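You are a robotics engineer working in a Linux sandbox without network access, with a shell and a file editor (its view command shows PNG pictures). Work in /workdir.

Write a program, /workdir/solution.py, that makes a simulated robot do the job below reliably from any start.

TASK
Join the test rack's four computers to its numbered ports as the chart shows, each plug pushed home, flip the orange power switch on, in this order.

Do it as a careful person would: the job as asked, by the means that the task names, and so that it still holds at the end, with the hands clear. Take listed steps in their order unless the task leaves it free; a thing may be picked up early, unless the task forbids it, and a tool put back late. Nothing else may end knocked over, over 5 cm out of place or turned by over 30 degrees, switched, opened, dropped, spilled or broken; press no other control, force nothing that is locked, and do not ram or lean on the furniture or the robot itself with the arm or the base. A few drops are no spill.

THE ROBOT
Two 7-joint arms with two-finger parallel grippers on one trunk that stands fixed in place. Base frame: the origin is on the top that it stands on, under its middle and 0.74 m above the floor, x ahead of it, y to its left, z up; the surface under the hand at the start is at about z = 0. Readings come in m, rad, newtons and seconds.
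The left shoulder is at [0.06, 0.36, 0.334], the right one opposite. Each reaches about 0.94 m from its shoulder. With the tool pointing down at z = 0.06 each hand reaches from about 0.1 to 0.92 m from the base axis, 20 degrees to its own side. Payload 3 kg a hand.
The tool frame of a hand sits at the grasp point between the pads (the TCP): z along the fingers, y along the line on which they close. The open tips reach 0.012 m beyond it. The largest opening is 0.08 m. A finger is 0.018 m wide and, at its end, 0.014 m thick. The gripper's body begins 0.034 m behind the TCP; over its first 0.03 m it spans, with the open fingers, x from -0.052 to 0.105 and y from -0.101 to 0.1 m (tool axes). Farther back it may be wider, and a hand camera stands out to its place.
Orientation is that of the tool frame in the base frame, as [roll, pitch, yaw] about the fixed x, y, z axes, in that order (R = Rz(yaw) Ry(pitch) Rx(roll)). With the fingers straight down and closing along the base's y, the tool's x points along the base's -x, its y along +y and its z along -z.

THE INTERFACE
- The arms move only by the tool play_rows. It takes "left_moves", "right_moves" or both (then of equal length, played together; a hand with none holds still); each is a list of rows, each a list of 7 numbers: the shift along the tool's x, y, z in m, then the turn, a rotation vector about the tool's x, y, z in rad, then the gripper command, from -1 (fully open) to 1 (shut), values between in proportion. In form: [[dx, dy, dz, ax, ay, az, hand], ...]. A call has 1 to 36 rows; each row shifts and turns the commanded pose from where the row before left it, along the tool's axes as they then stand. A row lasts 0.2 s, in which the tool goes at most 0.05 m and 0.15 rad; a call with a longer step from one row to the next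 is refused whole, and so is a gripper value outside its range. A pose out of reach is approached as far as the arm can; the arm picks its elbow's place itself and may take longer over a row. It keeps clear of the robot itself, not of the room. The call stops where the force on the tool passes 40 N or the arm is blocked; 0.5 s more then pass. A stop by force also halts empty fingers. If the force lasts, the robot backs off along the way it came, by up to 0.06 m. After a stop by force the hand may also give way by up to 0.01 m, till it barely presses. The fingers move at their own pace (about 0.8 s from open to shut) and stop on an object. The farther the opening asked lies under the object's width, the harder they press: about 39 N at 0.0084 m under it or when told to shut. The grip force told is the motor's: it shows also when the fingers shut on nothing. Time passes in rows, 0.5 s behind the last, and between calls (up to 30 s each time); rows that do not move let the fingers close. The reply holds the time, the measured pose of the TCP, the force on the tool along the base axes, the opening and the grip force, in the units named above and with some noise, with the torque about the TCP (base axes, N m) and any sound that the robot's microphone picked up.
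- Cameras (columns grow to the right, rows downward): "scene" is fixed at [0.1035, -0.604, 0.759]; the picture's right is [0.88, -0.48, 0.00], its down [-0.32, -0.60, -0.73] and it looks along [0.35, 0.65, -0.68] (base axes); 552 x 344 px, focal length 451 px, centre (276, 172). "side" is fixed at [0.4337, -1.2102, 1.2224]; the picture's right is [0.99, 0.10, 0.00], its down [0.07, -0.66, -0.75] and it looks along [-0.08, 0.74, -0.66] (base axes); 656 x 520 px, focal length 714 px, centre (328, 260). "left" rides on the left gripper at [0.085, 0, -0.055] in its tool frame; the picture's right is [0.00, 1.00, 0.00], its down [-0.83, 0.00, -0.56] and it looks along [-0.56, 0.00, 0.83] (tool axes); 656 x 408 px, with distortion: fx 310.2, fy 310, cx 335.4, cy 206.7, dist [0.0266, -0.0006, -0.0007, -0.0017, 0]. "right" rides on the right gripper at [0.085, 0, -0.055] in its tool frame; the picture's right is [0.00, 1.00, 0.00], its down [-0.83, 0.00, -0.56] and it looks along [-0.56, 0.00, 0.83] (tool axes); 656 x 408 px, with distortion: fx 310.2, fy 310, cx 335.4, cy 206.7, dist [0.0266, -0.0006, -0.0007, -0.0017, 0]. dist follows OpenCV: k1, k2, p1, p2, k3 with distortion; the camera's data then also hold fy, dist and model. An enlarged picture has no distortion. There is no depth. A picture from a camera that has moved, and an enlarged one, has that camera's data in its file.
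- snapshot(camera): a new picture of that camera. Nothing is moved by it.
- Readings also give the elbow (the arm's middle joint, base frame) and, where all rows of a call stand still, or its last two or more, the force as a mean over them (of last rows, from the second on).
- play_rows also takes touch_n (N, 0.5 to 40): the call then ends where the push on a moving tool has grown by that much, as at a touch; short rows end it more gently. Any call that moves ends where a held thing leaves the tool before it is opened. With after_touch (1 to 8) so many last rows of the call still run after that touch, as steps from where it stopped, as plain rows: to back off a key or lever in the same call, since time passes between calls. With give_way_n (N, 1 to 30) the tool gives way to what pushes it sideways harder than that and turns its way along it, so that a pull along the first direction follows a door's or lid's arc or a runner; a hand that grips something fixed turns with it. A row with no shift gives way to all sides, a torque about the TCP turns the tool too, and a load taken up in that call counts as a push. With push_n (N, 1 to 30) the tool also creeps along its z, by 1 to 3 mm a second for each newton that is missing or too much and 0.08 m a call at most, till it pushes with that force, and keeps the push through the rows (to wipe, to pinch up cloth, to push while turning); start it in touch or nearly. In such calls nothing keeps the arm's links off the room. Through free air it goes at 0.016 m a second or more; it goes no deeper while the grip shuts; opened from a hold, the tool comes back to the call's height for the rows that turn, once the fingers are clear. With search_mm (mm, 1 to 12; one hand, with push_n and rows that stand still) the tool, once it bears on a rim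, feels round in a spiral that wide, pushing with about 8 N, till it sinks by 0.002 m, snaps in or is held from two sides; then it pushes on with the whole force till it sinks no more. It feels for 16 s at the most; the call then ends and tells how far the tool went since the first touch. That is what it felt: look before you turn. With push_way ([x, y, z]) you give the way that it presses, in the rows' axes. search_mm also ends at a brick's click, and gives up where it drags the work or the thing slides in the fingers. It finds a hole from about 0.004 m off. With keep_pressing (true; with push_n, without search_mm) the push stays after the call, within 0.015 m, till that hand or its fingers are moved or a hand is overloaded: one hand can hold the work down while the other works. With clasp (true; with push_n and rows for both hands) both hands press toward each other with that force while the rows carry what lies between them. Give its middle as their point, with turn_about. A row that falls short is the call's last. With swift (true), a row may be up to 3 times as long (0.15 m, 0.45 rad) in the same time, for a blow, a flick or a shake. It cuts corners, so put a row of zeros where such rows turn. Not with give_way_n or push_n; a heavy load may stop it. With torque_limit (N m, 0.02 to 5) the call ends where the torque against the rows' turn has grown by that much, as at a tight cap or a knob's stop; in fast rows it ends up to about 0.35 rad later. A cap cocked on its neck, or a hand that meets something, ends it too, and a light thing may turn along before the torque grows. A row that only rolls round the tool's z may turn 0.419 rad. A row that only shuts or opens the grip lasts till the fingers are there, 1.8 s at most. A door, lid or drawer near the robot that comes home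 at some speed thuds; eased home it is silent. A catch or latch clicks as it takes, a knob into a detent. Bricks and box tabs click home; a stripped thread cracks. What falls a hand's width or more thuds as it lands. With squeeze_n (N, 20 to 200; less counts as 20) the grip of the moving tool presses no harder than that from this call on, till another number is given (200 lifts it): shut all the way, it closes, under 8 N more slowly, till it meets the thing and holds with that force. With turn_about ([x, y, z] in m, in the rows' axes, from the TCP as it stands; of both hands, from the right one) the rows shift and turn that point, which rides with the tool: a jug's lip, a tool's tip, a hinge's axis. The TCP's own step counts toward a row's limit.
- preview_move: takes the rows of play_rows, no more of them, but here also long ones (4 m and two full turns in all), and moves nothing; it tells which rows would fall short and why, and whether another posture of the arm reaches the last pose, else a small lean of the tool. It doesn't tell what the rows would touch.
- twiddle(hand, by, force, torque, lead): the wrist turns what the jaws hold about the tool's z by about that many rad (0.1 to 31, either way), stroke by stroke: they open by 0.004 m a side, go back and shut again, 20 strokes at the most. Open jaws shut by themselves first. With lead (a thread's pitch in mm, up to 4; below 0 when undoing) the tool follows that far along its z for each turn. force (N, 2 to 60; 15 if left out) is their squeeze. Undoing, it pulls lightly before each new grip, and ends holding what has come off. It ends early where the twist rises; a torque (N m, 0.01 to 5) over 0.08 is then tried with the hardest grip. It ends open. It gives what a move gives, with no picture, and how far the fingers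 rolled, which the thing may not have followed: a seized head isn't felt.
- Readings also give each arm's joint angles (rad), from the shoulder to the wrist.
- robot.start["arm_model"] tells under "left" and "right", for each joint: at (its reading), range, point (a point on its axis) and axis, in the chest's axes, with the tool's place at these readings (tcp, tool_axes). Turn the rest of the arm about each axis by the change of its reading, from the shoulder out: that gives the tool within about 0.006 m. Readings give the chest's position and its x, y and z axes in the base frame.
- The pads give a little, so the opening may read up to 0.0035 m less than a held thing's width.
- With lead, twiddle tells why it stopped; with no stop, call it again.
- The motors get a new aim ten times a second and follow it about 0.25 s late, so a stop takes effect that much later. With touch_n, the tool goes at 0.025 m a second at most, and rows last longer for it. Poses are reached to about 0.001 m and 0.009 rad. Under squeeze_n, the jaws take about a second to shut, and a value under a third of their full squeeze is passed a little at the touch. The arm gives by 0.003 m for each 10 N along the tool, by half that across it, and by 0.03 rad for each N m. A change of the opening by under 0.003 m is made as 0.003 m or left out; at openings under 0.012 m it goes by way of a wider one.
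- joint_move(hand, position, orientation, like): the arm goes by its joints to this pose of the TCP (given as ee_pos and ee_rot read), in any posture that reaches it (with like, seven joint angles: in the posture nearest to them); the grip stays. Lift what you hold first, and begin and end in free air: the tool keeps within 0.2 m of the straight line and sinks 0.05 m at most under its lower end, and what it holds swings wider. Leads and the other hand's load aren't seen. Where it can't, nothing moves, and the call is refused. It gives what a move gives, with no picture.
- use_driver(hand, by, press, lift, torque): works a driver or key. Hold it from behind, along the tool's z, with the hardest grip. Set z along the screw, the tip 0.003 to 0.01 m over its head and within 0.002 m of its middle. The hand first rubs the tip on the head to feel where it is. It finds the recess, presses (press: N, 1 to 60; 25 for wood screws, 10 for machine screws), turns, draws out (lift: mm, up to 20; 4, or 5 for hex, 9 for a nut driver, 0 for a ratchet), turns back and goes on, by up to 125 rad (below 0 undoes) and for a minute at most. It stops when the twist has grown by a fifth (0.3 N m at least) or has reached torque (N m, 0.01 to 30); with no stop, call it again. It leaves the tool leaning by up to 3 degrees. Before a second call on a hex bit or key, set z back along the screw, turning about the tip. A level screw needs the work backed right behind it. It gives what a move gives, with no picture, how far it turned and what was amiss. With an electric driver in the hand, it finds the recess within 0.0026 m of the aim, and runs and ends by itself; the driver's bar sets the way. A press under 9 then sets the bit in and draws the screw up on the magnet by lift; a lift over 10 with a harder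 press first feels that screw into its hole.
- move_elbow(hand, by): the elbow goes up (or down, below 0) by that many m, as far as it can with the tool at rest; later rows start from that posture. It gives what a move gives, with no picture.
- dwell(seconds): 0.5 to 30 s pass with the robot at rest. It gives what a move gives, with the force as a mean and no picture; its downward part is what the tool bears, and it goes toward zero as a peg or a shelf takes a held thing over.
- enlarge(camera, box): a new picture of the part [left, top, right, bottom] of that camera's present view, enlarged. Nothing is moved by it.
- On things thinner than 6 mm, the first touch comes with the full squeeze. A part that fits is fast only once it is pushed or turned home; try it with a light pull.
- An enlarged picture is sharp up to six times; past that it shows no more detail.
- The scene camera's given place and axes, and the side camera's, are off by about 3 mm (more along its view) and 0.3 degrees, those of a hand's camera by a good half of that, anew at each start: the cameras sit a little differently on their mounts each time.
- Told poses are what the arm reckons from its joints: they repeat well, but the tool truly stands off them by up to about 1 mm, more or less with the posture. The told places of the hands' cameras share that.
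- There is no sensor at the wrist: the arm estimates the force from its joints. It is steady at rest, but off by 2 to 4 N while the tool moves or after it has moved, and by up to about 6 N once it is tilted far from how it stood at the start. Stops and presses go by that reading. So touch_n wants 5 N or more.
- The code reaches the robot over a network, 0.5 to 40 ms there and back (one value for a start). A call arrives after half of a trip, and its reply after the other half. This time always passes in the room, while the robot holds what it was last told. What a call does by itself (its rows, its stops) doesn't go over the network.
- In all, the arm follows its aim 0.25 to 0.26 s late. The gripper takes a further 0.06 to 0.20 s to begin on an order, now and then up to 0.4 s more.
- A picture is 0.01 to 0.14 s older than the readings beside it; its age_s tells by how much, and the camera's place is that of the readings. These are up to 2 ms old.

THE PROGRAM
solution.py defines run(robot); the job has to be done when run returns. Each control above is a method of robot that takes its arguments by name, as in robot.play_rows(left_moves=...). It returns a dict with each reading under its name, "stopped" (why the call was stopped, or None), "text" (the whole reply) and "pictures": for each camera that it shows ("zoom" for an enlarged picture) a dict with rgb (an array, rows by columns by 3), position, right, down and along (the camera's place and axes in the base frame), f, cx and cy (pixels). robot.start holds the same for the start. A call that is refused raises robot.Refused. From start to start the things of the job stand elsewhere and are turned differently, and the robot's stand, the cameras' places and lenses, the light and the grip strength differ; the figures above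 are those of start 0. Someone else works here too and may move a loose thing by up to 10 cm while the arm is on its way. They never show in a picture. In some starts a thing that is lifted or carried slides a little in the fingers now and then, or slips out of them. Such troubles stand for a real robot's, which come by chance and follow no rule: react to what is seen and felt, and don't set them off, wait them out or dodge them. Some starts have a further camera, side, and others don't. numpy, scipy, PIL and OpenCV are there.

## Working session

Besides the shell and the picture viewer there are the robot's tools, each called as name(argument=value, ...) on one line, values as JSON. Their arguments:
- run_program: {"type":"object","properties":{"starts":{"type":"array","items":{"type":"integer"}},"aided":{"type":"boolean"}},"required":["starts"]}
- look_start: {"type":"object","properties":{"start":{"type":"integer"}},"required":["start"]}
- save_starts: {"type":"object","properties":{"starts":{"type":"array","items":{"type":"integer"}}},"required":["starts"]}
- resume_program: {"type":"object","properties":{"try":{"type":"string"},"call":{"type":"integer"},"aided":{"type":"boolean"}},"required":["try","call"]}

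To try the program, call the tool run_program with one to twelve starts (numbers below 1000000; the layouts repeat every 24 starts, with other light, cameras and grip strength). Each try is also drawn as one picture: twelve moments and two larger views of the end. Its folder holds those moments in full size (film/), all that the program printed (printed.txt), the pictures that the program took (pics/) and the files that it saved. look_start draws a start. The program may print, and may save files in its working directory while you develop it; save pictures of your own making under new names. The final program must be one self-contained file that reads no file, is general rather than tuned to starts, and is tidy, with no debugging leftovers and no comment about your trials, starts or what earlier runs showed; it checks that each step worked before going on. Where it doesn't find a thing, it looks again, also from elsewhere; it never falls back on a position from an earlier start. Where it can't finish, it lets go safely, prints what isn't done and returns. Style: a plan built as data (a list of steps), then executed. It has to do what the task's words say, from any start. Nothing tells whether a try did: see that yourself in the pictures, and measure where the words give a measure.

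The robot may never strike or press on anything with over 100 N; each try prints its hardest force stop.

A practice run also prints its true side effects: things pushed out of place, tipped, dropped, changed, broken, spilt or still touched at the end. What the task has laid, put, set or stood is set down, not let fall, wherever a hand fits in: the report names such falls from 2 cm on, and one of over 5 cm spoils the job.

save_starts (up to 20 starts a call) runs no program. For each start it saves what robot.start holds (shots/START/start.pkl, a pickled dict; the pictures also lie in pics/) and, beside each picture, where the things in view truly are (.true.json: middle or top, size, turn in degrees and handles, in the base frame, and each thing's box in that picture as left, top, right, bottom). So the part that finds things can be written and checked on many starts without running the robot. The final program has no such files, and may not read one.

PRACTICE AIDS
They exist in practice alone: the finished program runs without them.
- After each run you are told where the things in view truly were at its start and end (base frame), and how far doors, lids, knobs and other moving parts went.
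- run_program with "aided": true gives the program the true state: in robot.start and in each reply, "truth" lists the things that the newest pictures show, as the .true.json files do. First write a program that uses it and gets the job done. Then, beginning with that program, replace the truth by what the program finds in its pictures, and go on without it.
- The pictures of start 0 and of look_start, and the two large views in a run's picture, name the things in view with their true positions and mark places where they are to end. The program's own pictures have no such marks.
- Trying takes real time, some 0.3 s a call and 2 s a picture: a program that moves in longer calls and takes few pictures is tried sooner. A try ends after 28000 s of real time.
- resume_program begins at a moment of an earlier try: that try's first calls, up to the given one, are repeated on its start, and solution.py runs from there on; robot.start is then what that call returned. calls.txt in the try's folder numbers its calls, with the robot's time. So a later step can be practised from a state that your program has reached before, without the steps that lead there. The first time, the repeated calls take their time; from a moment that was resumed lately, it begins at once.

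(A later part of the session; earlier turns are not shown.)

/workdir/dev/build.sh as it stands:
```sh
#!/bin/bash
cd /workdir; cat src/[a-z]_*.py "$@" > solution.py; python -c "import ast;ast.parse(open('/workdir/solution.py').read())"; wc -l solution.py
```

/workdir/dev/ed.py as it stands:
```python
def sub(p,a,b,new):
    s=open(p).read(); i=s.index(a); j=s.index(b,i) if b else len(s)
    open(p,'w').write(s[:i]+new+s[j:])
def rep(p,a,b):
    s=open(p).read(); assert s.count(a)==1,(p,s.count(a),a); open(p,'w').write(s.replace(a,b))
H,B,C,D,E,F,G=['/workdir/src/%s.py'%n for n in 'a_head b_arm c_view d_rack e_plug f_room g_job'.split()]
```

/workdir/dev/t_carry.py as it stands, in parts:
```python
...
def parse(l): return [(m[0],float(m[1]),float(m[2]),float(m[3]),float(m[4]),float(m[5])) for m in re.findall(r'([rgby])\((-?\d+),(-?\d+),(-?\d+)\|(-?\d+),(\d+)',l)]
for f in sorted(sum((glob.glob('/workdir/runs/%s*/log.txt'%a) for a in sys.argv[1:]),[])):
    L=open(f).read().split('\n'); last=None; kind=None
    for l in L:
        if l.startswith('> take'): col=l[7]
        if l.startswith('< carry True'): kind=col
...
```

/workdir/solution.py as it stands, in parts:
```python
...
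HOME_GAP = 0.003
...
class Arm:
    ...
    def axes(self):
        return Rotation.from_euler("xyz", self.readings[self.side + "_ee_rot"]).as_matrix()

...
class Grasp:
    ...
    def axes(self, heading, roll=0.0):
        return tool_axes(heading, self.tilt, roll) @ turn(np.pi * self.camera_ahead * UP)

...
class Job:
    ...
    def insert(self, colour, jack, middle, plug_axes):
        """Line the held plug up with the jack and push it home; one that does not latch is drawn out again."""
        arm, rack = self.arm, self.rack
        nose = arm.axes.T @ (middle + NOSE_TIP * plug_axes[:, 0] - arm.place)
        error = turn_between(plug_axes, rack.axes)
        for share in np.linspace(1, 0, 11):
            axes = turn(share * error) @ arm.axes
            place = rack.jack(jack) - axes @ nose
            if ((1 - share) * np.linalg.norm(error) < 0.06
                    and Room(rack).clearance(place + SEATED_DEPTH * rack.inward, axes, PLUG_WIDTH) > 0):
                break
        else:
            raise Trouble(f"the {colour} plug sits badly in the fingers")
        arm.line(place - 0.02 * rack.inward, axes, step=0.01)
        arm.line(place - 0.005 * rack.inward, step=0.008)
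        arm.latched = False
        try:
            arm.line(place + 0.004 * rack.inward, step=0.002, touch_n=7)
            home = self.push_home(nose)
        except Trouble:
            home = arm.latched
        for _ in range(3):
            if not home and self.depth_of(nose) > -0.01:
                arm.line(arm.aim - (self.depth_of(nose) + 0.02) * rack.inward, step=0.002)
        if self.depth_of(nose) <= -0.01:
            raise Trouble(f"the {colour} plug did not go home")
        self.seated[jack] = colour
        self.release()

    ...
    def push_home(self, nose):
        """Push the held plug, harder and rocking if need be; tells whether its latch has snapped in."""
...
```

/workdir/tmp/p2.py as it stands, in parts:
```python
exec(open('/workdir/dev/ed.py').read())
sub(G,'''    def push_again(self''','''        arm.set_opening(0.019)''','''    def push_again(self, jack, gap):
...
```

View /workdir/tmp/m.png

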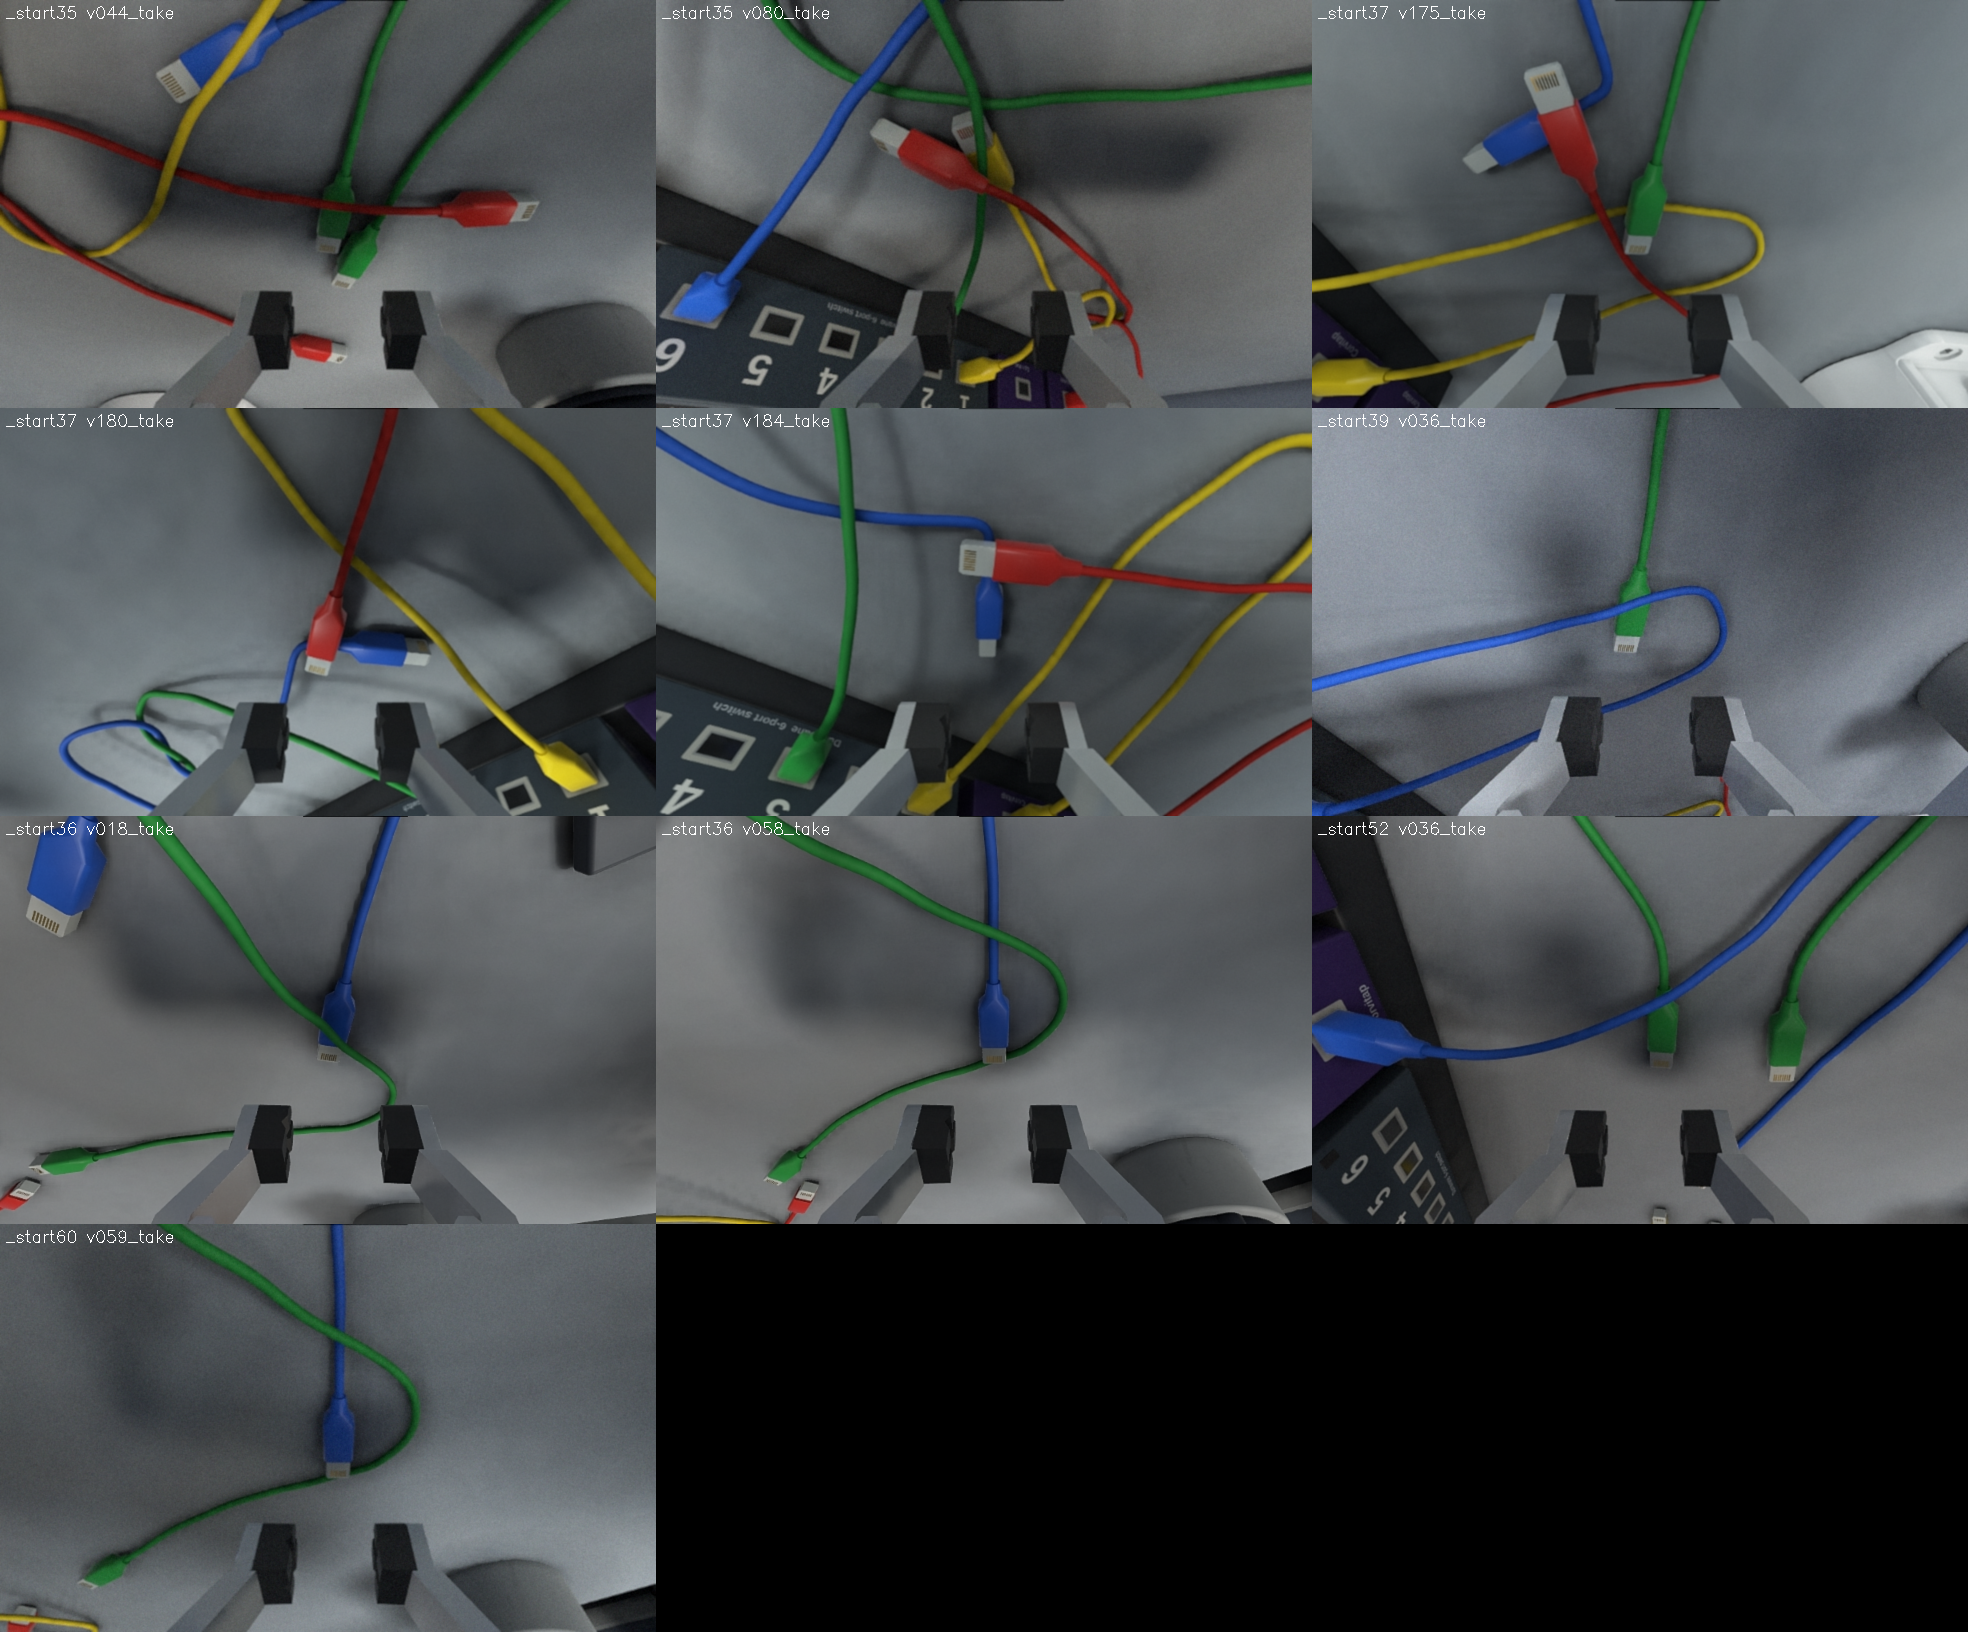

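```bash
cd /workdir; cat > tmp/p3.py <<'E'
exec(open('/workdir/dev/ed.py').read())
rep(G,'''        arm.latched = False
        try:
            self.push_home(arm.axes.T''','''        arm.latched = gap <= HOME_GAP
        try:
            self.push_home(arm.axes.T''')
E
python tmp/p3.py; dev/build.sh dev/log.py; python -c "import ast;ast.parse(open('solution.py').read())"
```

```text
1719 solution.py
```

run_program(starts=[71,84,90,72,55,57,59,61,62,63,64,67], aided=true)

```text
start 71: the program ran to its end; ended at 368 s after 243 calls; force stops 0; side effects: none; picture: runs/040_start71/film.png
truly, at the start (base frame, m): red patch lead middle [0.217, 0.306, 0.003]; red plug middle [0.247, 0.181, 0.006], turned -157.0 degrees; red plug middle [0.287, 0.198, 0.006], turned -157.0 degrees; yellow patch lead middle [0.336, 0.213, 0.003]; yellow plug middle [0.261, 0.108, 0.006], turned 159.0 degrees; yellow plug middle [0.302, 0.092, 0.006], turned 159.0 degrees; green patch lead middle [0.175, -0.093, 0.003]; green plug middle [0.23, 0.023, 0.006], turned -35.0 degrees; green plug middle [0.266, -0.003, 0.006], turned -35.0 degrees; blue patch lead middle [0.377, -0.161, 0.003]; blue plug middle [0.326, -0.043, 0.006], turned 16.0 degrees; blue plug middle [0.369, -0.033, 0.006], turned 14.0 degrees; orange power switch middle [0.436, -0.021, 0.089], slid to 0.0 (shut 0.0, open 0.016); patch chart middle [0.612, 0.045, 0.187], turned -91.0 degrees; air station hood middle [0.325, -0.32, 0.032], turned -90.0 degrees
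truly, at the end (base frame, m): red patch lead middle [0.298, 0.15, 0.032]; red plug middle [0.404, 0.017, 0.049], turned -90.0 degrees; red plug middle [0.404, 0.281, 0.048], turned -90.0 degrees; yellow patch lead middle [0.282, 0.188, 0.025]; yellow plug middle [0.404, 0.145, 0.048], turned -90.0 degrees; yellow plug middle [0.404, 0.211, 0.048], turned -90.0 degrees; green patch lead middle [0.293, -0.035, 0.028]; green plug middle [0.404, 0.081, 0.048], turned -90.0 degrees; green plug middle [0.404, -0.151, 0.048], turned -90.0 degrees; blue patch lead middle [0.282, -0.054, 0.024]; blue plug middle [0.404, -0.015, 0.048], turned -90.0 degrees; blue plug middle [0.404, -0.081, 0.048], turned -90.0 degrees; orange power switch middle [0.452, -0.021, 0.089], slid to 0.016 (shut 0.0, open 0.016)
truly, parts that move: orange power switch slides from 0 (shut) to 16 (open) mm: 0 at the start, 0 to 16 on the way, 16 at the end
END 8 seated, t=368

start 84: the program ran to its end; ended at 633 s after 373 calls; force stops 0; side effects: none; picture: runs/040_start84/film.png
truly, at the start (base frame, m): red patch lead middle [0.261, 0.431, 0.003]; red plug middle [0.241, 0.305, 0.006], turned -179.0 degrees; red plug middle [0.285, 0.306, 0.006], turned -179.0 degrees; yellow patch lead middle [0.35, 0.335, 0.003]; yellow plug middle [0.286, 0.224, 0.006], turned 160.0 degrees; yellow plug middle [0.327, 0.209, 0.006], turned 160.0 degrees; green patch lead middle [0.178, 0.061, 0.003]; green plug middle [0.228, 0.179, 0.006], turned -33.0 degrees; green plug middle [0.265, 0.155, 0.006], turned -33.0 degrees; blue patch lead middle [0.392, -0.116, 0.003]; blue plug middle [0.32, -0.01, 0.006], turned 24.0 degrees; blue plug middle [0.36, 0.008, 0.006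], turned 24.0 degrees; orange power switch middle [0.436, 0.079, 0.089], slid to 0.0 (shut 0.0, open 0.016); patch chart middle [0.636, 0.205, 0.187], turned -88.0 degrees
truly, at the end (base frame, m): red patch lead middle [0.299, 0.25, 0.029]; red plug middle [0.404, 0.117, 0.048], turned -90.0 degrees; red plug middle [0.404, 0.381, 0.049], turned -90.0 degrees; yellow patch lead middle [0.281, 0.274, 0.023]; yellow plug middle [0.405, 0.245, 0.048], turned -90.0 degrees; yellow plug middle [0.404, 0.311, 0.048], turned -90.0 degrees; green patch lead middle [0.293, 0.065, 0.028]; green plug middle [0.404, 0.181, 0.049], turned -90.0 degrees; green plug middle [0.404, -0.051, 0.048], turned -90.0 degrees; blue patch lead middle [0.282, 0.042, 0.024]; blue plug middle [0.404, 0.085, 0.049], turned -90.0 degrees; blue plug middle [0.404, 0.019, 0.048], turned -90.0 degrees; orange power switch middle [0.452, 0.079, 0.089], slid to 0.016 (shut 0.0, open 0.016); patch chart middle [0.636, 0.205, 0.187], turned -88.0 degrees
truly, parts that move: orange power switch slides from 0 (shut) to 16 (open) mm: 0 at the start, 0 to 16 on the way, 16 at the end
END 8 seated, t=633

start 90: the program ran to its end; ended at 603 s after 382 calls; force stops 0; side effects: none; picture: runs/040_start90/film.png
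truly, at the start (base frame, m): red patch lead middle [0.219, 0.422, 0.004]; red plug middle [0.233, 0.294, 0.006], turned -163.0 degrees; red plug middle [0.276, 0.307, 0.006], turned -164.0 degrees; yellow patch lead middle [0.22, 0.311, 0.003]; yellow plug middle [0.24, 0.184, 0.006], turned -161.0 degrees; yellow plug middle [0.282, 0.198, 0.006], turned -161.0 degrees; green patch lead middle [0.266, -0.039, 0.003]; green plug middle [0.18, 0.056, 0.006], turned 32.0 degrees; green plug middle [0.217, 0.08, 0.006], turned 32.0 degrees; blue patch lead middle [0.371, -0.068, 0.003]; blue plug middle [0.29, 0.031, 0.006], turned 29.0 degrees; blue plug middle [0.328, 0.053, 0.006], turned 29.0 degrees; orange power switch middle [0.436, 0.079, 0.089], slid to 0.0 (shut 0.0, open 0.016); patch chart middle [0.645, 0.145, 0.187], turned -92.0 degrees
truly, at the end (base frame, m): red patch lead middle [0.3, 0.252, 0.032]; red plug middle [0.404, 0.117, 0.049], turned -90.0 degrees; red plug middle [0.404, 0.381, 0.048], turned -89.0 degrees; yellow patch lead middle [0.286, 0.267, 0.027]; yellow plug middle [0.404, 0.245, 0.048], turned -90.0 degrees; yellow plug middle [0.404, 0.311, 0.048], turned -90.0 degrees; green patch lead middle [0.293, 0.065, 0.028]; green plug middle [0.404, 0.181, 0.048], turned -90.0 degrees; green plug middle [0.404, -0.051, 0.048], turned -90.0 degrees; blue patch lead middle [0.282, 0.044, 0.024]; blue plug middle [0.404, 0.085, 0.049], turned -90.0 degrees; blue plug middle [0.404, 0.019, 0.048], turned -90.0 degrees; orange power switch middle [0.452, 0.079, 0.089], slid to 0.016 (shut 0.0, open 0.016)
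truly, parts that move: orange power switch slides from 0 (shut) to 16 (open) mm: 0 at the start, 0 to 16 on the way, 16 at the end
END 8 seated, t=603

start 72: the program ran to its end; ended at 724 s after 466 calls; force stops 0; side effects: none; picture: runs/040_start72/film.png
truly, at the start (base frame, m): red patch lead middle [0.223, 0.263, 0.003]; red plug middle [0.197, 0.14, 0.006], turned 176.0 degrees; red plug middle [0.24, 0.135, 0.006], turned 179.0 degrees; yellow patch lead middle [0.282, 0.273, 0.004]; yellow plug middle [0.336, 0.154, 0.006], turned -146.0 degrees; yellow plug middle [0.37, 0.183, 0.006], turned -151.0 degrees; green patch lead middle [0.185, -0.142, 0.003]; green plug middle [0.184, -0.014, 0.006], turned -9.0 degrees; green plug middle [0.227, -0.021, 0.006], turned -9.0 degrees; blue patch lead middle [0.27, -0.153, 0.003]; blue plug middle [0.297, -0.027, 0.006], turned -22.0 degrees; blue plug middle [0.338, -0.044, 0.006], turned -22.0 degrees; orange power switch middle [0.436, -0.021, 0.089], slid to 0.0 (shut 0.0, open 0.016); patch chart middle [0.644, -0.033, 0.187], turned -91.0 degrees; air station hood middle [0.325, -0.32, 0.032], turned -90.0 degrees; air station base middle [0.325, -0.32, 0.024], turned -90.0 degrees
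truly, at the end (base frame, m): red patch lead middle [0.298, 0.151, 0.033]; red plug middle [0.403, 0.017, 0.048], turned -90.0 degrees; red plug middle [0.404, 0.281, 0.048], turned -90.0 degrees; yellow patch lead middle [0.305, 0.207, 0.03]; yellow plug middle [0.404, 0.145, 0.048], turned -90.0 degrees; yellow plug middle [0.404, 0.211, 0.048], turned -91.0 degrees; green patch lead middle [0.293, -0.036, 0.029]; green plug middle [0.404, 0.081, 0.048], turned -90.0 degrees; green plug middle [0.404, -0.151, 0.048], turned -90.0 degrees; blue patch lead middle [0.281, -0.051, 0.025]; blue plug middle [0.404, -0.015, 0.049], turned -90.0 degrees; blue plug middle [0.404, -0.081, 0.048], turned -90.0 degrees; orange power switch middle [0.452, -0.021, 0.089], slid to 0.016 (shut 0.0, open 0.016)
truly, parts that move: orange power switch slides from 0 (shut) to 16 (open) mm: 0 at the start, 0 to 16 on the way, 16 at the end
END 8 seated, t=724

start 55: the program ran to its end; ended at 655 s after 408 calls; force stops 0; side effects: none; picture: runs/040_start55/film.png
truly, at the start (base frame, m): red patch lead middle [0.292, 0.329, 0.003]; red plug middle [0.248, 0.209, 0.006], turned 170.0 degrees; red plug middle [0.291, 0.201, 0.006], turned 170.0 degrees; yellow patch lead middle [0.32, 0.221, 0.003]; yellow plug middle [0.27, 0.105, 0.006], turned 166.0 degrees; yellow plug middle [0.313, 0.094, 0.006], turned 166.0 degrees; green patch lead middle [0.265, -0.089, 0.003]; green plug middle [0.222, 0.031, 0.006], turned 10.0 degrees; green plug middle [0.265, 0.039, 0.006], turned 10.0 degrees; blue patch lead middle [0.319, -0.171, 0.004]; blue plug middle [0.292, -0.048, 0.006], turned 3.0 degrees; blue plug middle [0.336, -0.046, 0.006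], turned 3.0 degrees; orange power switch middle [0.436, -0.021, 0.089], slid to 0.0 (shut 0.0, open 0.016); patch chart middle [0.639, 0.107, 0.187], turned -90.0 degrees; air station hood middle [0.325, -0.32, 0.032], turned -90.0 degrees; air station base middle [0.325, -0.32, 0.024], turned -90.0 degrees
truly, at the end (base frame, m): red patch lead middle [0.3, 0.149, 0.028]; red plug middle [0.404, 0.017, 0.048], turned -90.0 degrees; red plug middle [0.404, 0.281, 0.048], turned -90.0 degrees; yellow patch lead middle [0.283, 0.183, 0.024]; yellow plug middle [0.404, 0.145, 0.048], turned -90.0 degrees; yellow plug middle [0.404, 0.211, 0.048], turned -90.0 degrees; green patch lead middle [0.294, -0.033, 0.026]; green plug middle [0.404, 0.081, 0.048], turned -90.0 degrees; green plug middle [0.404, -0.151, 0.048], turned -90.0 degrees; blue patch lead middle [0.291, -0.037, 0.024]; blue plug middle [0.404, -0.015, 0.048], turned -89.0 degrees; blue plug middle [0.405, -0.081, 0.048], turned -90.0 degrees; orange power switch middle [0.452, -0.021, 0.089], slid to 0.016 (shut 0.0, open 0.016)
truly, parts that move: orange power switch slides from 0 (shut) to 16 (open) mm: 0 at the start, 0 to 16 on the way, 16 at the end
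END 8 seated, t=655

start 57: the program ran to its end; ended at 593 s after 356 calls; force stops 0; side effects: none; picture: runs/040_start57/film.png
truly, at the start (base frame, m): red patch lead middle [0.264, 0.171, 0.003]; red plug middle [0.203, 0.059, 0.006], turned 161.0 degrees; red plug middle [0.245, 0.045, 0.006], turned 161.0 degrees; yellow patch lead middle [0.367, 0.19, 0.003]; yellow plug middle [0.311, 0.078, 0.006], turned 159.0 degrees; yellow plug middle [0.352, 0.062, 0.006], turned 159.0 degrees; green patch lead middle [0.255, -0.188, 0.003]; green plug middle [0.205, -0.07, 0.006], turned 13.0 degrees; green plug middle [0.248, -0.06, 0.006], turned 13.0 degrees; blue patch lead middle [0.322, -0.235, 0.013]; blue plug middle [0.323, -0.151, 0.006], turned 28.0 degrees; blue plug middle [0.362, -0.13, 0.006], turned 28.0 degrees; orange power switch middle [0.436, -0.071, 0.089], slid to 0.0 (shut 0.0, open 0.016); patch chart middle [0.619, 0.119, 0.187], turned -90.0 degrees; air station hood middle [0.325, -0.37, 0.032], turned -90.0 degrees; air station base middle [0.325, -0.37, 0.024], turned -90.0 degrees
truly, at the end (base frame, m): red patch lead middle [0.3, 0.099, 0.027]; red plug middle [0.404, -0.033, 0.048], turned -90.0 degrees; red plug middle [0.404, 0.231, 0.048], turned -90.0 degrees; yellow patch lead middle [0.282, 0.118, 0.025]; yellow plug middle [0.404, 0.095, 0.048], turned -90.0 degrees; yellow plug middle [0.404, 0.161, 0.048], turned -90.0 degrees; green patch lead middle [0.295, -0.083, 0.024]; green plug middle [0.404, 0.031, 0.048], turned -90.0 degrees; green plug middle [0.404, -0.201, 0.048], turned -90.0 degrees; blue patch lead middle [0.312, -0.109, 0.037]; blue plug middle [0.405, -0.065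, 0.048], turned -90.0 degrees; blue plug middle [0.404, -0.131, 0.048], turned -90.0 degrees; orange power switch middle [0.452, -0.071, 0.089], slid to 0.016 (shut 0.0, open 0.016)
truly, parts that move: orange power switch slides from 0 (shut) to 16 (open) mm: 0 at the start, 0 to 16 on the way, 16 at the end
plug the green lead into its port: the arm finds no way to that pose
END 8 seated, t=593

start 59: the program ran to its end; ended at 828 s after 483 calls; force stops 0; side effects: none; picture: runs/040_start59/film.png
truly, at the start (base frame, m): red patch lead middle [0.298, 0.287, 0.004]; red plug middle [0.219, 0.19, 0.006], turned 156.0 degrees; red plug middle [0.259, 0.162, 0.006], turned 156.0 degrees; yellow patch lead middle [0.327, 0.285, 0.004]; yellow plug middle [0.318, 0.158, 0.006], turned -173.0 degrees; yellow plug middle [0.361, 0.16, 0.006], turned -175.0 degrees; green patch lead middle [0.277, -0.029, 0.004]; green plug middle [0.194, 0.07, 0.006], turned 30.0 degrees; green plug middle [0.233, 0.09, 0.006], turned 29.0 degrees; blue patch lead middle [0.31, -0.084, 0.003]; blue plug middle [0.334, 0.05, 0.006], turned -19.0 degrees; blue plug middle [0.378, 0.017, 0.006], turned -15.0 degrees; orange power switch middle [0.436, -0.021, 0.089], slid to 0.0 (shut 0.0, open 0.016); patch chart middle [0.642, 0.023, 0.187], turned -92.0 degrees
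truly, at the end (base frame, m): red patch lead middle [0.305, 0.149, 0.029]; red plug middle [0.404, 0.017, 0.049], turned -90.0 degrees; red plug middle [0.404, 0.281, 0.048], turned -90.0 degrees; yellow patch lead middle [0.304, 0.184, 0.025]; yellow plug middle [0.404, 0.145, 0.048], turned -90.0 degrees; yellow plug middle [0.404, 0.211, 0.048], turned -90.0 degrees; green patch lead middle [0.297, -0.034, 0.029]; green plug middle [0.404, 0.081, 0.048], turned -90.0 degrees; green plug middle [0.404, -0.151, 0.048], turned -91.0 degrees; blue patch lead middle [0.295, -0.079, 0.024]; blue plug middle [0.404, -0.015, 0.048], turned -89.0 degrees; blue plug middle [0.404, -0.081, 0.048], turned -90.0 degrees; orange power switch middle [0.452, -0.021, 0.089], slid to 0.016 (shut 0.0, open 0.016)
truly, parts that move: orange power switch slides from 0 (shut) to 16 (open) mm: 0 at the start, 0 to 16 on the way, 16 at the end
plug the green lead into its port: a move fell short
plug the green lead into its port: something is in the fingers' way at the green plug
END 8 seated, t=828

start 61: the program ran to its end; ended at 524 s after 322 calls; force stops 0; side effects: none; picture: runs/040_start61/film.png
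truly, at the start (base frame, m): red patch lead middle [0.217, 0.24, 0.003]; red plug middle [0.213, 0.111, 0.006], turned -172.0 degrees; red plug middle [0.257, 0.118, 0.006], turned -172.0 degrees; yellow patch lead middle [0.291, 0.274, 0.003]; yellow plug middle [0.322, 0.15, 0.006], turned -156.0 degrees; yellow plug middle [0.363, 0.168, 0.006], turned -156.0 degrees; green patch lead middle [0.275, -0.095, 0.003]; green plug middle [0.215, 0.018, 0.006], turned 14.0 degrees; green plug middle [0.259, 0.033, 0.007], turned 18.0 degrees; blue patch lead middle [0.295, -0.071, 0.005]; blue plug middle [0.316, 0.06, 0.006], turned -21.0 degrees; blue plug middle [0.359, 0.035, 0.006], turned -15.0 degrees; orange power switch middle [0.436, -0.021, 0.089], slid to 0.0 (shut 0.0, open 0.016); patch chart middle [0.636, 0.088, 0.187], turned -93.0 degrees; air station hood middle [0.325, -0.32, 0.032], turned -90.0 degrees; air station base middle [0.325, -0.32, 0.024], turned -90.0 degrees
truly, at the end (base frame, m): red patch lead middle [0.298, 0.149, 0.031]; red plug middle [0.404, 0.017, 0.048], turned -90.0 degrees; red plug middle [0.404, 0.281, 0.048], turned -90.0 degrees; yellow patch lead middle [0.281, 0.177, 0.024]; yellow plug middle [0.404, 0.145, 0.048], turned -90.0 degrees; yellow plug middle [0.404, 0.211, 0.048], turned -90.0 degrees; green patch lead middle [0.294, -0.035, 0.026]; green plug middle [0.404, 0.081, 0.048], turned -90.0 degrees; green plug middle [0.405, -0.151, 0.048], turned -90.0 degrees; blue patch lead middle [0.281, -0.053, 0.024]; blue plug middle [0.404, -0.015, 0.048], turned -89.0 degrees; blue plug middle [0.404, -0.081, 0.048], turned -90.0 degrees; orange power switch middle [0.452, -0.021, 0.089], slid to 0.016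 (shut 0.0, open 0.016)
truly, parts that move: orange power switch slides from 0 (shut) to 16 (open) mm: 0 at the start, 0 to 16 on the way, 16 at the end
END 8 seated, t=524

start 62: the program ran to its end; ended at 583 s after 365 calls; force stops 0; side effects: none; picture: runs/040_start62/film.png
truly, at the start (base frame, m): red patch lead middle [0.235, 0.212, 0.003]; red plug middle [0.198, 0.09, 0.006], turned 173.0 degrees; red plug middle [0.241, 0.084, 0.006], turned 173.0 degrees; yellow patch lead middle [0.371, 0.265, 0.003]; yellow plug middle [0.347, 0.139, 0.006], turned 179.0 degrees; yellow plug middle [0.391, 0.138, 0.006], turned 179.0 degrees; green patch lead middle [0.171, -0.139, 0.003]; green plug middle [0.183, -0.012, 0.006], turned -15.0 degrees; green plug middle [0.225, -0.024, 0.006], turned -16.0 degrees; blue patch lead middle [0.329, -0.135, 0.003]; blue plug middle [0.31, -0.008, 0.006], turned -1.0 degrees; blue plug middle [0.354, -0.01, 0.006], turned -2.0 degrees; orange power switch middle [0.436, -0.071, 0.089], slid to 0.0 (shut 0.0, open 0.016); patch chart middle [0.627, -0.085, 0.187], turned -97.0 degrees; air station hood middle [0.325, -0.37, 0.032], turned -90.0 degrees; scrap tray middle [0.44, -0.462, 0.011], turned -90.0 degrees
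truly, at the end (base frame, m): red patch lead middle [0.299, 0.099, 0.03]; red plug middle [0.405, -0.033, 0.048], turned -90.0 degrees; red plug middle [0.404, 0.231, 0.048], turned -90.0 degrees; yellow patch lead middle [0.282, 0.126, 0.023]; yellow plug middle [0.405, 0.095, 0.048], turned -90.0 degrees; yellow plug middle [0.404, 0.161, 0.048], turned -90.0 degrees; green patch lead middle [0.293, -0.085, 0.029]; green plug middle [0.404, 0.031, 0.048], turned -90.0 degrees; green plug middle [0.404, -0.201, 0.048], turned -90.0 degrees; blue patch lead middle [0.281, -0.101, 0.025]; blue plug middle [0.404, -0.065, 0.049], turned -90.0 degrees; blue plug middle [0.404, -0.131, 0.048], turned -90.0 degrees; orange power switch middle [0.452, -0.071, 0.089], slid to 0.016 (shut 0.0, open 0.016)
truly, parts that move: orange power switch slides from 0 (shut) to 16 (open) mm: 0 at the start, 0 to 16 on the way, 16 at the end
END 8 seated, t=583

start 63: the program ran to its end; ended at 466 s after 292 calls; force stops 0; side effects: none; picture: runs/040_start63/film.png
truly, at the start (base frame, m): red patch lead middle [0.226, 0.166, 0.003]; red plug middle [0.184, 0.041, 0.006], turned 168.0 degrees; red plug middle [0.228, 0.041, 0.006], turned 171.0 degrees; yellow patch lead middle [0.305, 0.279, 0.003]; yellow plug middle [0.331, 0.162, 0.006], turned -154.0 degrees; yellow plug middle [0.375, 0.164, 0.006], turned -151.0 degrees; green patch lead middle [0.219, -0.236, 0.003]; green plug middle [0.24, -0.11, 0.006], turned -19.0 degrees; green plug middle [0.281, -0.124, 0.006], turned -19.0 degrees; blue patch lead middle [0.375, -0.144, 0.003]; blue plug middle [0.323, -0.031, 0.006], turned 23.0 degrees; blue plug middle [0.363, -0.014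, 0.006], turned 23.0 degrees; orange power switch middle [0.436, -0.071, 0.089], slid to 0.0 (shut 0.0, open 0.016); patch chart middle [0.601, 0.106, 0.187], turned -88.0 degrees
truly, at the end (base frame, m): red patch lead middle [0.298, 0.099, 0.032]; red plug middle [0.404, -0.033, 0.049], turned -90.0 degrees; red plug middle [0.404, 0.231, 0.048], turned -90.0 degrees; yellow patch lead middle [0.281, 0.13, 0.024]; yellow plug middle [0.405, 0.095, 0.048], turned -90.0 degrees; yellow plug middle [0.404, 0.161, 0.048], turned -90.0 degrees; green patch lead middle [0.293, -0.085, 0.029]; green plug middle [0.404, 0.031, 0.048], turned -90.0 degrees; green plug middle [0.404, -0.201, 0.048], turned -90.0 degrees; blue patch lead middle [0.282, -0.086, 0.024]; blue plug middle [0.404, -0.065, 0.049], turned -89.0 degrees; blue plug middle [0.404, -0.131, 0.048], turned -90.0 degrees; orange power switch middle [0.452, -0.071, 0.089], slid to 0.016 (shut 0.0, open 0.016)
truly, parts that move: orange power switch slides from 0 (shut) to 16 (open) mm: 0 at the start, 0 to 16 on the way, 16 at the end
plug the green lead into its port: the arm finds no way to that pose
END 8 seated, t=466

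start 64: the program ran to its end; ended at 787 s after 447 calls; force stops 0; side effects: none; picture: runs/040_start64/film.png
truly, at the start (base frame, m): red patch lead middle [0.215, 0.279, 0.003]; red plug middle [0.186, 0.154, 0.006], turned 176.0 degrees; red plug middle [0.23, 0.152, 0.006], turned 176.0 degrees; yellow patch lead middle [0.329, 0.232, 0.003]; yellow plug middle [0.281, 0.113, 0.006], turned 168.0 degrees; yellow plug middle [0.324, 0.104, 0.006], turned 168.0 degrees; green patch lead middle [0.249, -0.15, 0.003]; green plug middle [0.218, -0.026, 0.006], turned 4.0 degrees; green plug middle [0.262, -0.023, 0.006], turned 4.0 degrees; blue patch lead middle [0.323, -0.175, 0.003]; blue plug middle [0.342, -0.08, 0.006], turned 0.0 degrees; blue plug middle [0.386, -0.08, 0.006], turned 0.0 degrees; orange power switch middle [0.436, -0.021, 0.089], slid to 0.0 (shut 0.0, open 0.016); patch chart middle [0.624, 0.059, 0.187], turned -96.0 degrees
truly, at the end (base frame, m): red patch lead middle [0.298, 0.149, 0.031]; red plug middle [0.404, 0.017, 0.048], turned -90.0 degrees; red plug middle [0.404, 0.281, 0.048], turned -90.0 degrees; yellow patch lead middle [0.281, 0.181, 0.024]; yellow plug middle [0.404, 0.145, 0.048], turned -90.0 degrees; yellow plug middle [0.405, 0.211, 0.048], turned -90.0 degrees; green patch lead middle [0.294, -0.035, 0.025]; green plug middle [0.404, 0.081, 0.049], turned -90.0 degrees; green plug middle [0.404, -0.151, 0.048], turned -90.0 degrees; blue patch lead middle [0.31, -0.012, 0.026]; blue plug middle [0.404, -0.015, 0.048], turned -90.0 degrees; blue plug middle [0.404, -0.081, 0.048], turned -90.0 degrees; orange power switch middle [0.452, -0.021, 0.089], slid to 0.016 (shut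 0.0, open 0.016)
truly, parts that move: orange power switch slides from 0 (shut) to 16 (open) mm: 0 at the start, 0 to 16 on the way, 16 at the end
plug the green lead into its computer: the green plug did not go home
END 8 seated, t=787

start 67: the program ran to its end; ended at 574 s after 349 calls; force stops 0; side effects: none; picture: runs/040_start67/film.png
truly, at the start (base frame, m): red patch lead middle [0.214, 0.251, 0.003]; red plug middle [0.213, 0.123, 0.006], turned -170.0 degrees; red plug middle [0.257, 0.13, 0.006], turned -170.0 degrees; yellow patch lead middle [0.283, 0.17, 0.003]; yellow plug middle [0.312, 0.042, 0.006], turned -143.0 degrees; yellow plug middle [0.347, 0.069, 0.006], turned -143.0 degrees; green patch lead middle [0.28, -0.117, 0.003]; green plug middle [0.207, -0.018, 0.006], turned 36.0 degrees; green plug middle [0.243, 0.008, 0.006], turned 36.0 degrees; blue patch lead middle [0.351, -0.292, 0.026]; blue plug middle [0.338, -0.171, 0.006], turned -3.0 degrees; blue plug middle [0.382, -0.173, 0.006], turned -3.0 degrees; orange power switch middle [0.436, -0.071, 0.089], slid to 0.0 (shut 0.0, open 0.016); patch chart middle [0.635, -0.095, 0.187], turned -87.0 degrees
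truly, at the end (base frame, m): red patch lead middle [0.299, 0.099, 0.029]; red plug middle [0.404, -0.033, 0.048], turned -90.0 degrees; red plug middle [0.404, 0.231, 0.048], turned -90.0 degrees; yellow patch lead middle [0.287, 0.157, 0.024]; yellow plug middle [0.404, 0.095, 0.048], turned -90.0 degrees; yellow plug middle [0.405, 0.161, 0.048], turned -90.0 degrees; green patch lead middle [0.295, -0.081, 0.026]; green plug middle [0.404, 0.031, 0.048], turned -90.0 degrees; green plug middle [0.405, -0.201, 0.048], turned -90.0 degrees; blue patch lead middle [0.289, -0.084, 0.033]; blue plug middle [0.404, -0.065, 0.048], turned -89.0 degrees; blue plug middle [0.404, -0.131, 0.048], turned -90.0 degrees; orange power switch middle [0.452, -0.071, 0.089], slid to 0.016 (shut 0.0, open 0.016)
truly, parts that move: orange power switch slides from 0 (shut) to 16 (open) mm: 0 at the start, 0 to 16 on the way, 16 at the end
END 8 seated, t=574
```

```bash
cd /workdir; python dev/sum.py runs/040_*; ls runs/040_start71/film; cat > dev/ends.py <<'E'
import sys,glob,cv2,numpy as np
ims=[]
for d in sys.argv[1:]:
    f=sorted(glob.glob(d+'/film/*'))
    f=[x for x in f if x.endswith(('png','jpg'))]
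    im=cv2.imread(f[-1]); im=cv2.resize(im,(480,int(480*im.shape[0]/im.shape[1]))); cv2.putText(im,d.split('/')[-1],(5,18),0,0.6,(0,255,255),2); ims.append(im)
h=max(i.shape[0] for i in ims); ims=[cv2.copyMakeBorder(i,0,h-i.shape[0],0,0,0) for i in ims]
while len(ims)%4: ims.append(ims[0]*0)
cv2.imwrite('/workdir/tmp/ends.png',np.vstack([np.hstack(ims[i:i+4]) for i in range(0,len(ims),4)]))
E
python dev/ends.py runs/040_*
```

```text
040_start55 | (g) (g) (g) (y) (b) [s] [s] yr:a-7 <ok> (r:roll) (r:roll) (r:roll) b <ok> (r:roll) g <ok> rr:a0 <ok> (r) yr <ok> (g) b <ok> g <ok> rr <ok> <click> END8
040_start57 rr:t0.25 <ok> | (g:sk-0.2:roll) (g) (y:roll) (bL:sk0.2:roll) (g) [s] [s] yr <ok> b@0.06 <ok> g:sk-0.2:a0 <ok> yr <ok> (gL:a-7) b <ok2> g REFUSED REFUSED 
   !!v042 plug the green lead into its port: the arm finds no way to that pose
   gLr <ok> rr <ok> <click> END8
040_start59 | (g) (r:sk0.2:roll) (g) (r) (yr:t0.25) [s] [s] (b) [s] yr:sk-0.2:a-7 <ok> b <ok> g <ok> (b:roll) rr:t0.25 <ok> (r:roll) (r) (r) [s] [s] [^] yr:roll <ok2> (g) b@-0.11 <ok> g 
   !!v058 plug the green lead into its port: a move fell short
   gr 
   !!v060 plug the green lead into its port: something is in the fingers' way at the green plug
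   (g:roll) g <ok> rr <ok> <click> END8
040_start61 rr <ok> | (g) (g) [s] (b:t0.25:roll) (y) (b) [s] [s] yr <ok> b:a-7 <ok> g <ok2> yr <ok> b <ok> g <ok> rr <ok> <click> END8
040_start62 | (g) (r) (g) (r) [s] [s] (y) [s] [^] [s] yr <ok> b <ok> g <ok> (r:sk0.2:a9) rr:t0.25 <ok> yr <ok> b <ok> g <ok> rr <ok> <click> END8
040_start63 rr:t0.25 <ok> g <ok> | (b:sk0.2:roll:a9) [s] [s] [s] yr <ok> [s] b <ok> yr <ok> [s] b <ok> g REFUSED REFUSED 
   !!v034 plug the green lead into its port: the arm finds no way to that pose
   gLr <ok> rr <ok> <click> END8
040_start64 | (r) (g) (r) (g) (y) [s] [s] (b) (b) [s] (b) (b:sk-0.4:t0.25) yr <ok> b <ok> [s] g@0.27 
   !!v041 plug the green lead into its computer: the green plug did not go home
   gr <ok> rr <ok> (r) yr <ok> b@0.10 <ok> g <ok> rr <ok> <click> END8
040_start67 | (g) (r:t0.25) (g) [s] (y) [s] [s] [s] y <ok> b:roll <ok> g:a0 <ok> rr <ok> (r) yr <ok> bLr <ok> g <ok> rr <ok> <click> END8
040_start71 rr <ok> g <ok> | [s] [s] yr <ok> b <ok> (r:t0.25) y <ok> b <ok> g <ok> rr <ok> <click> END8
040_start72 g <ok> | (b) (b) [s] (yr:sk0.2:t0.45) (y:t0.25) (y:t0.25) (y:t0.25) [s] yr@0.08 <ok> b <ok> rr <ok> (r) (r) yr side1 TURN@v043 yL y@none TURN@v048 yL y <ok> (g) b <ok> g <ok> rr@0.15 <ok2> <click2> END8
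040_start84 g <ok> | (b:sk0.2:roll) (y) (y:sk-0.4:roll) [s] yr:a-7@0.04 <ok> (r:sk-0.2:roll) (r:roll) (r:roll) b <ok> (r:roll) (r:roll) (r:roll) rL:sk-0.4:roll <ok2> yr <ok> b <ok2> g <ok> rr:sk0.4:a0 <ok> <click> END8
040_start90 g <ok> | (b) [s] yr <ok> b <ok> (rr:sk0.2) (rr) (r:roll) rL:sk-0.4:roll <ok> (rr:a20) yr <ok> (g) [s] b <ok> (r) (r) (r) g <ok> rr <ok> <click> END8
00_0s.png
01_26s.png
02_43s.png
03_66s.png
04_89s.png
05_106s.png
06_137s.png
07_161s.png
08_205s.png
09_257s.png
10_303s.png
11_368s.png
```

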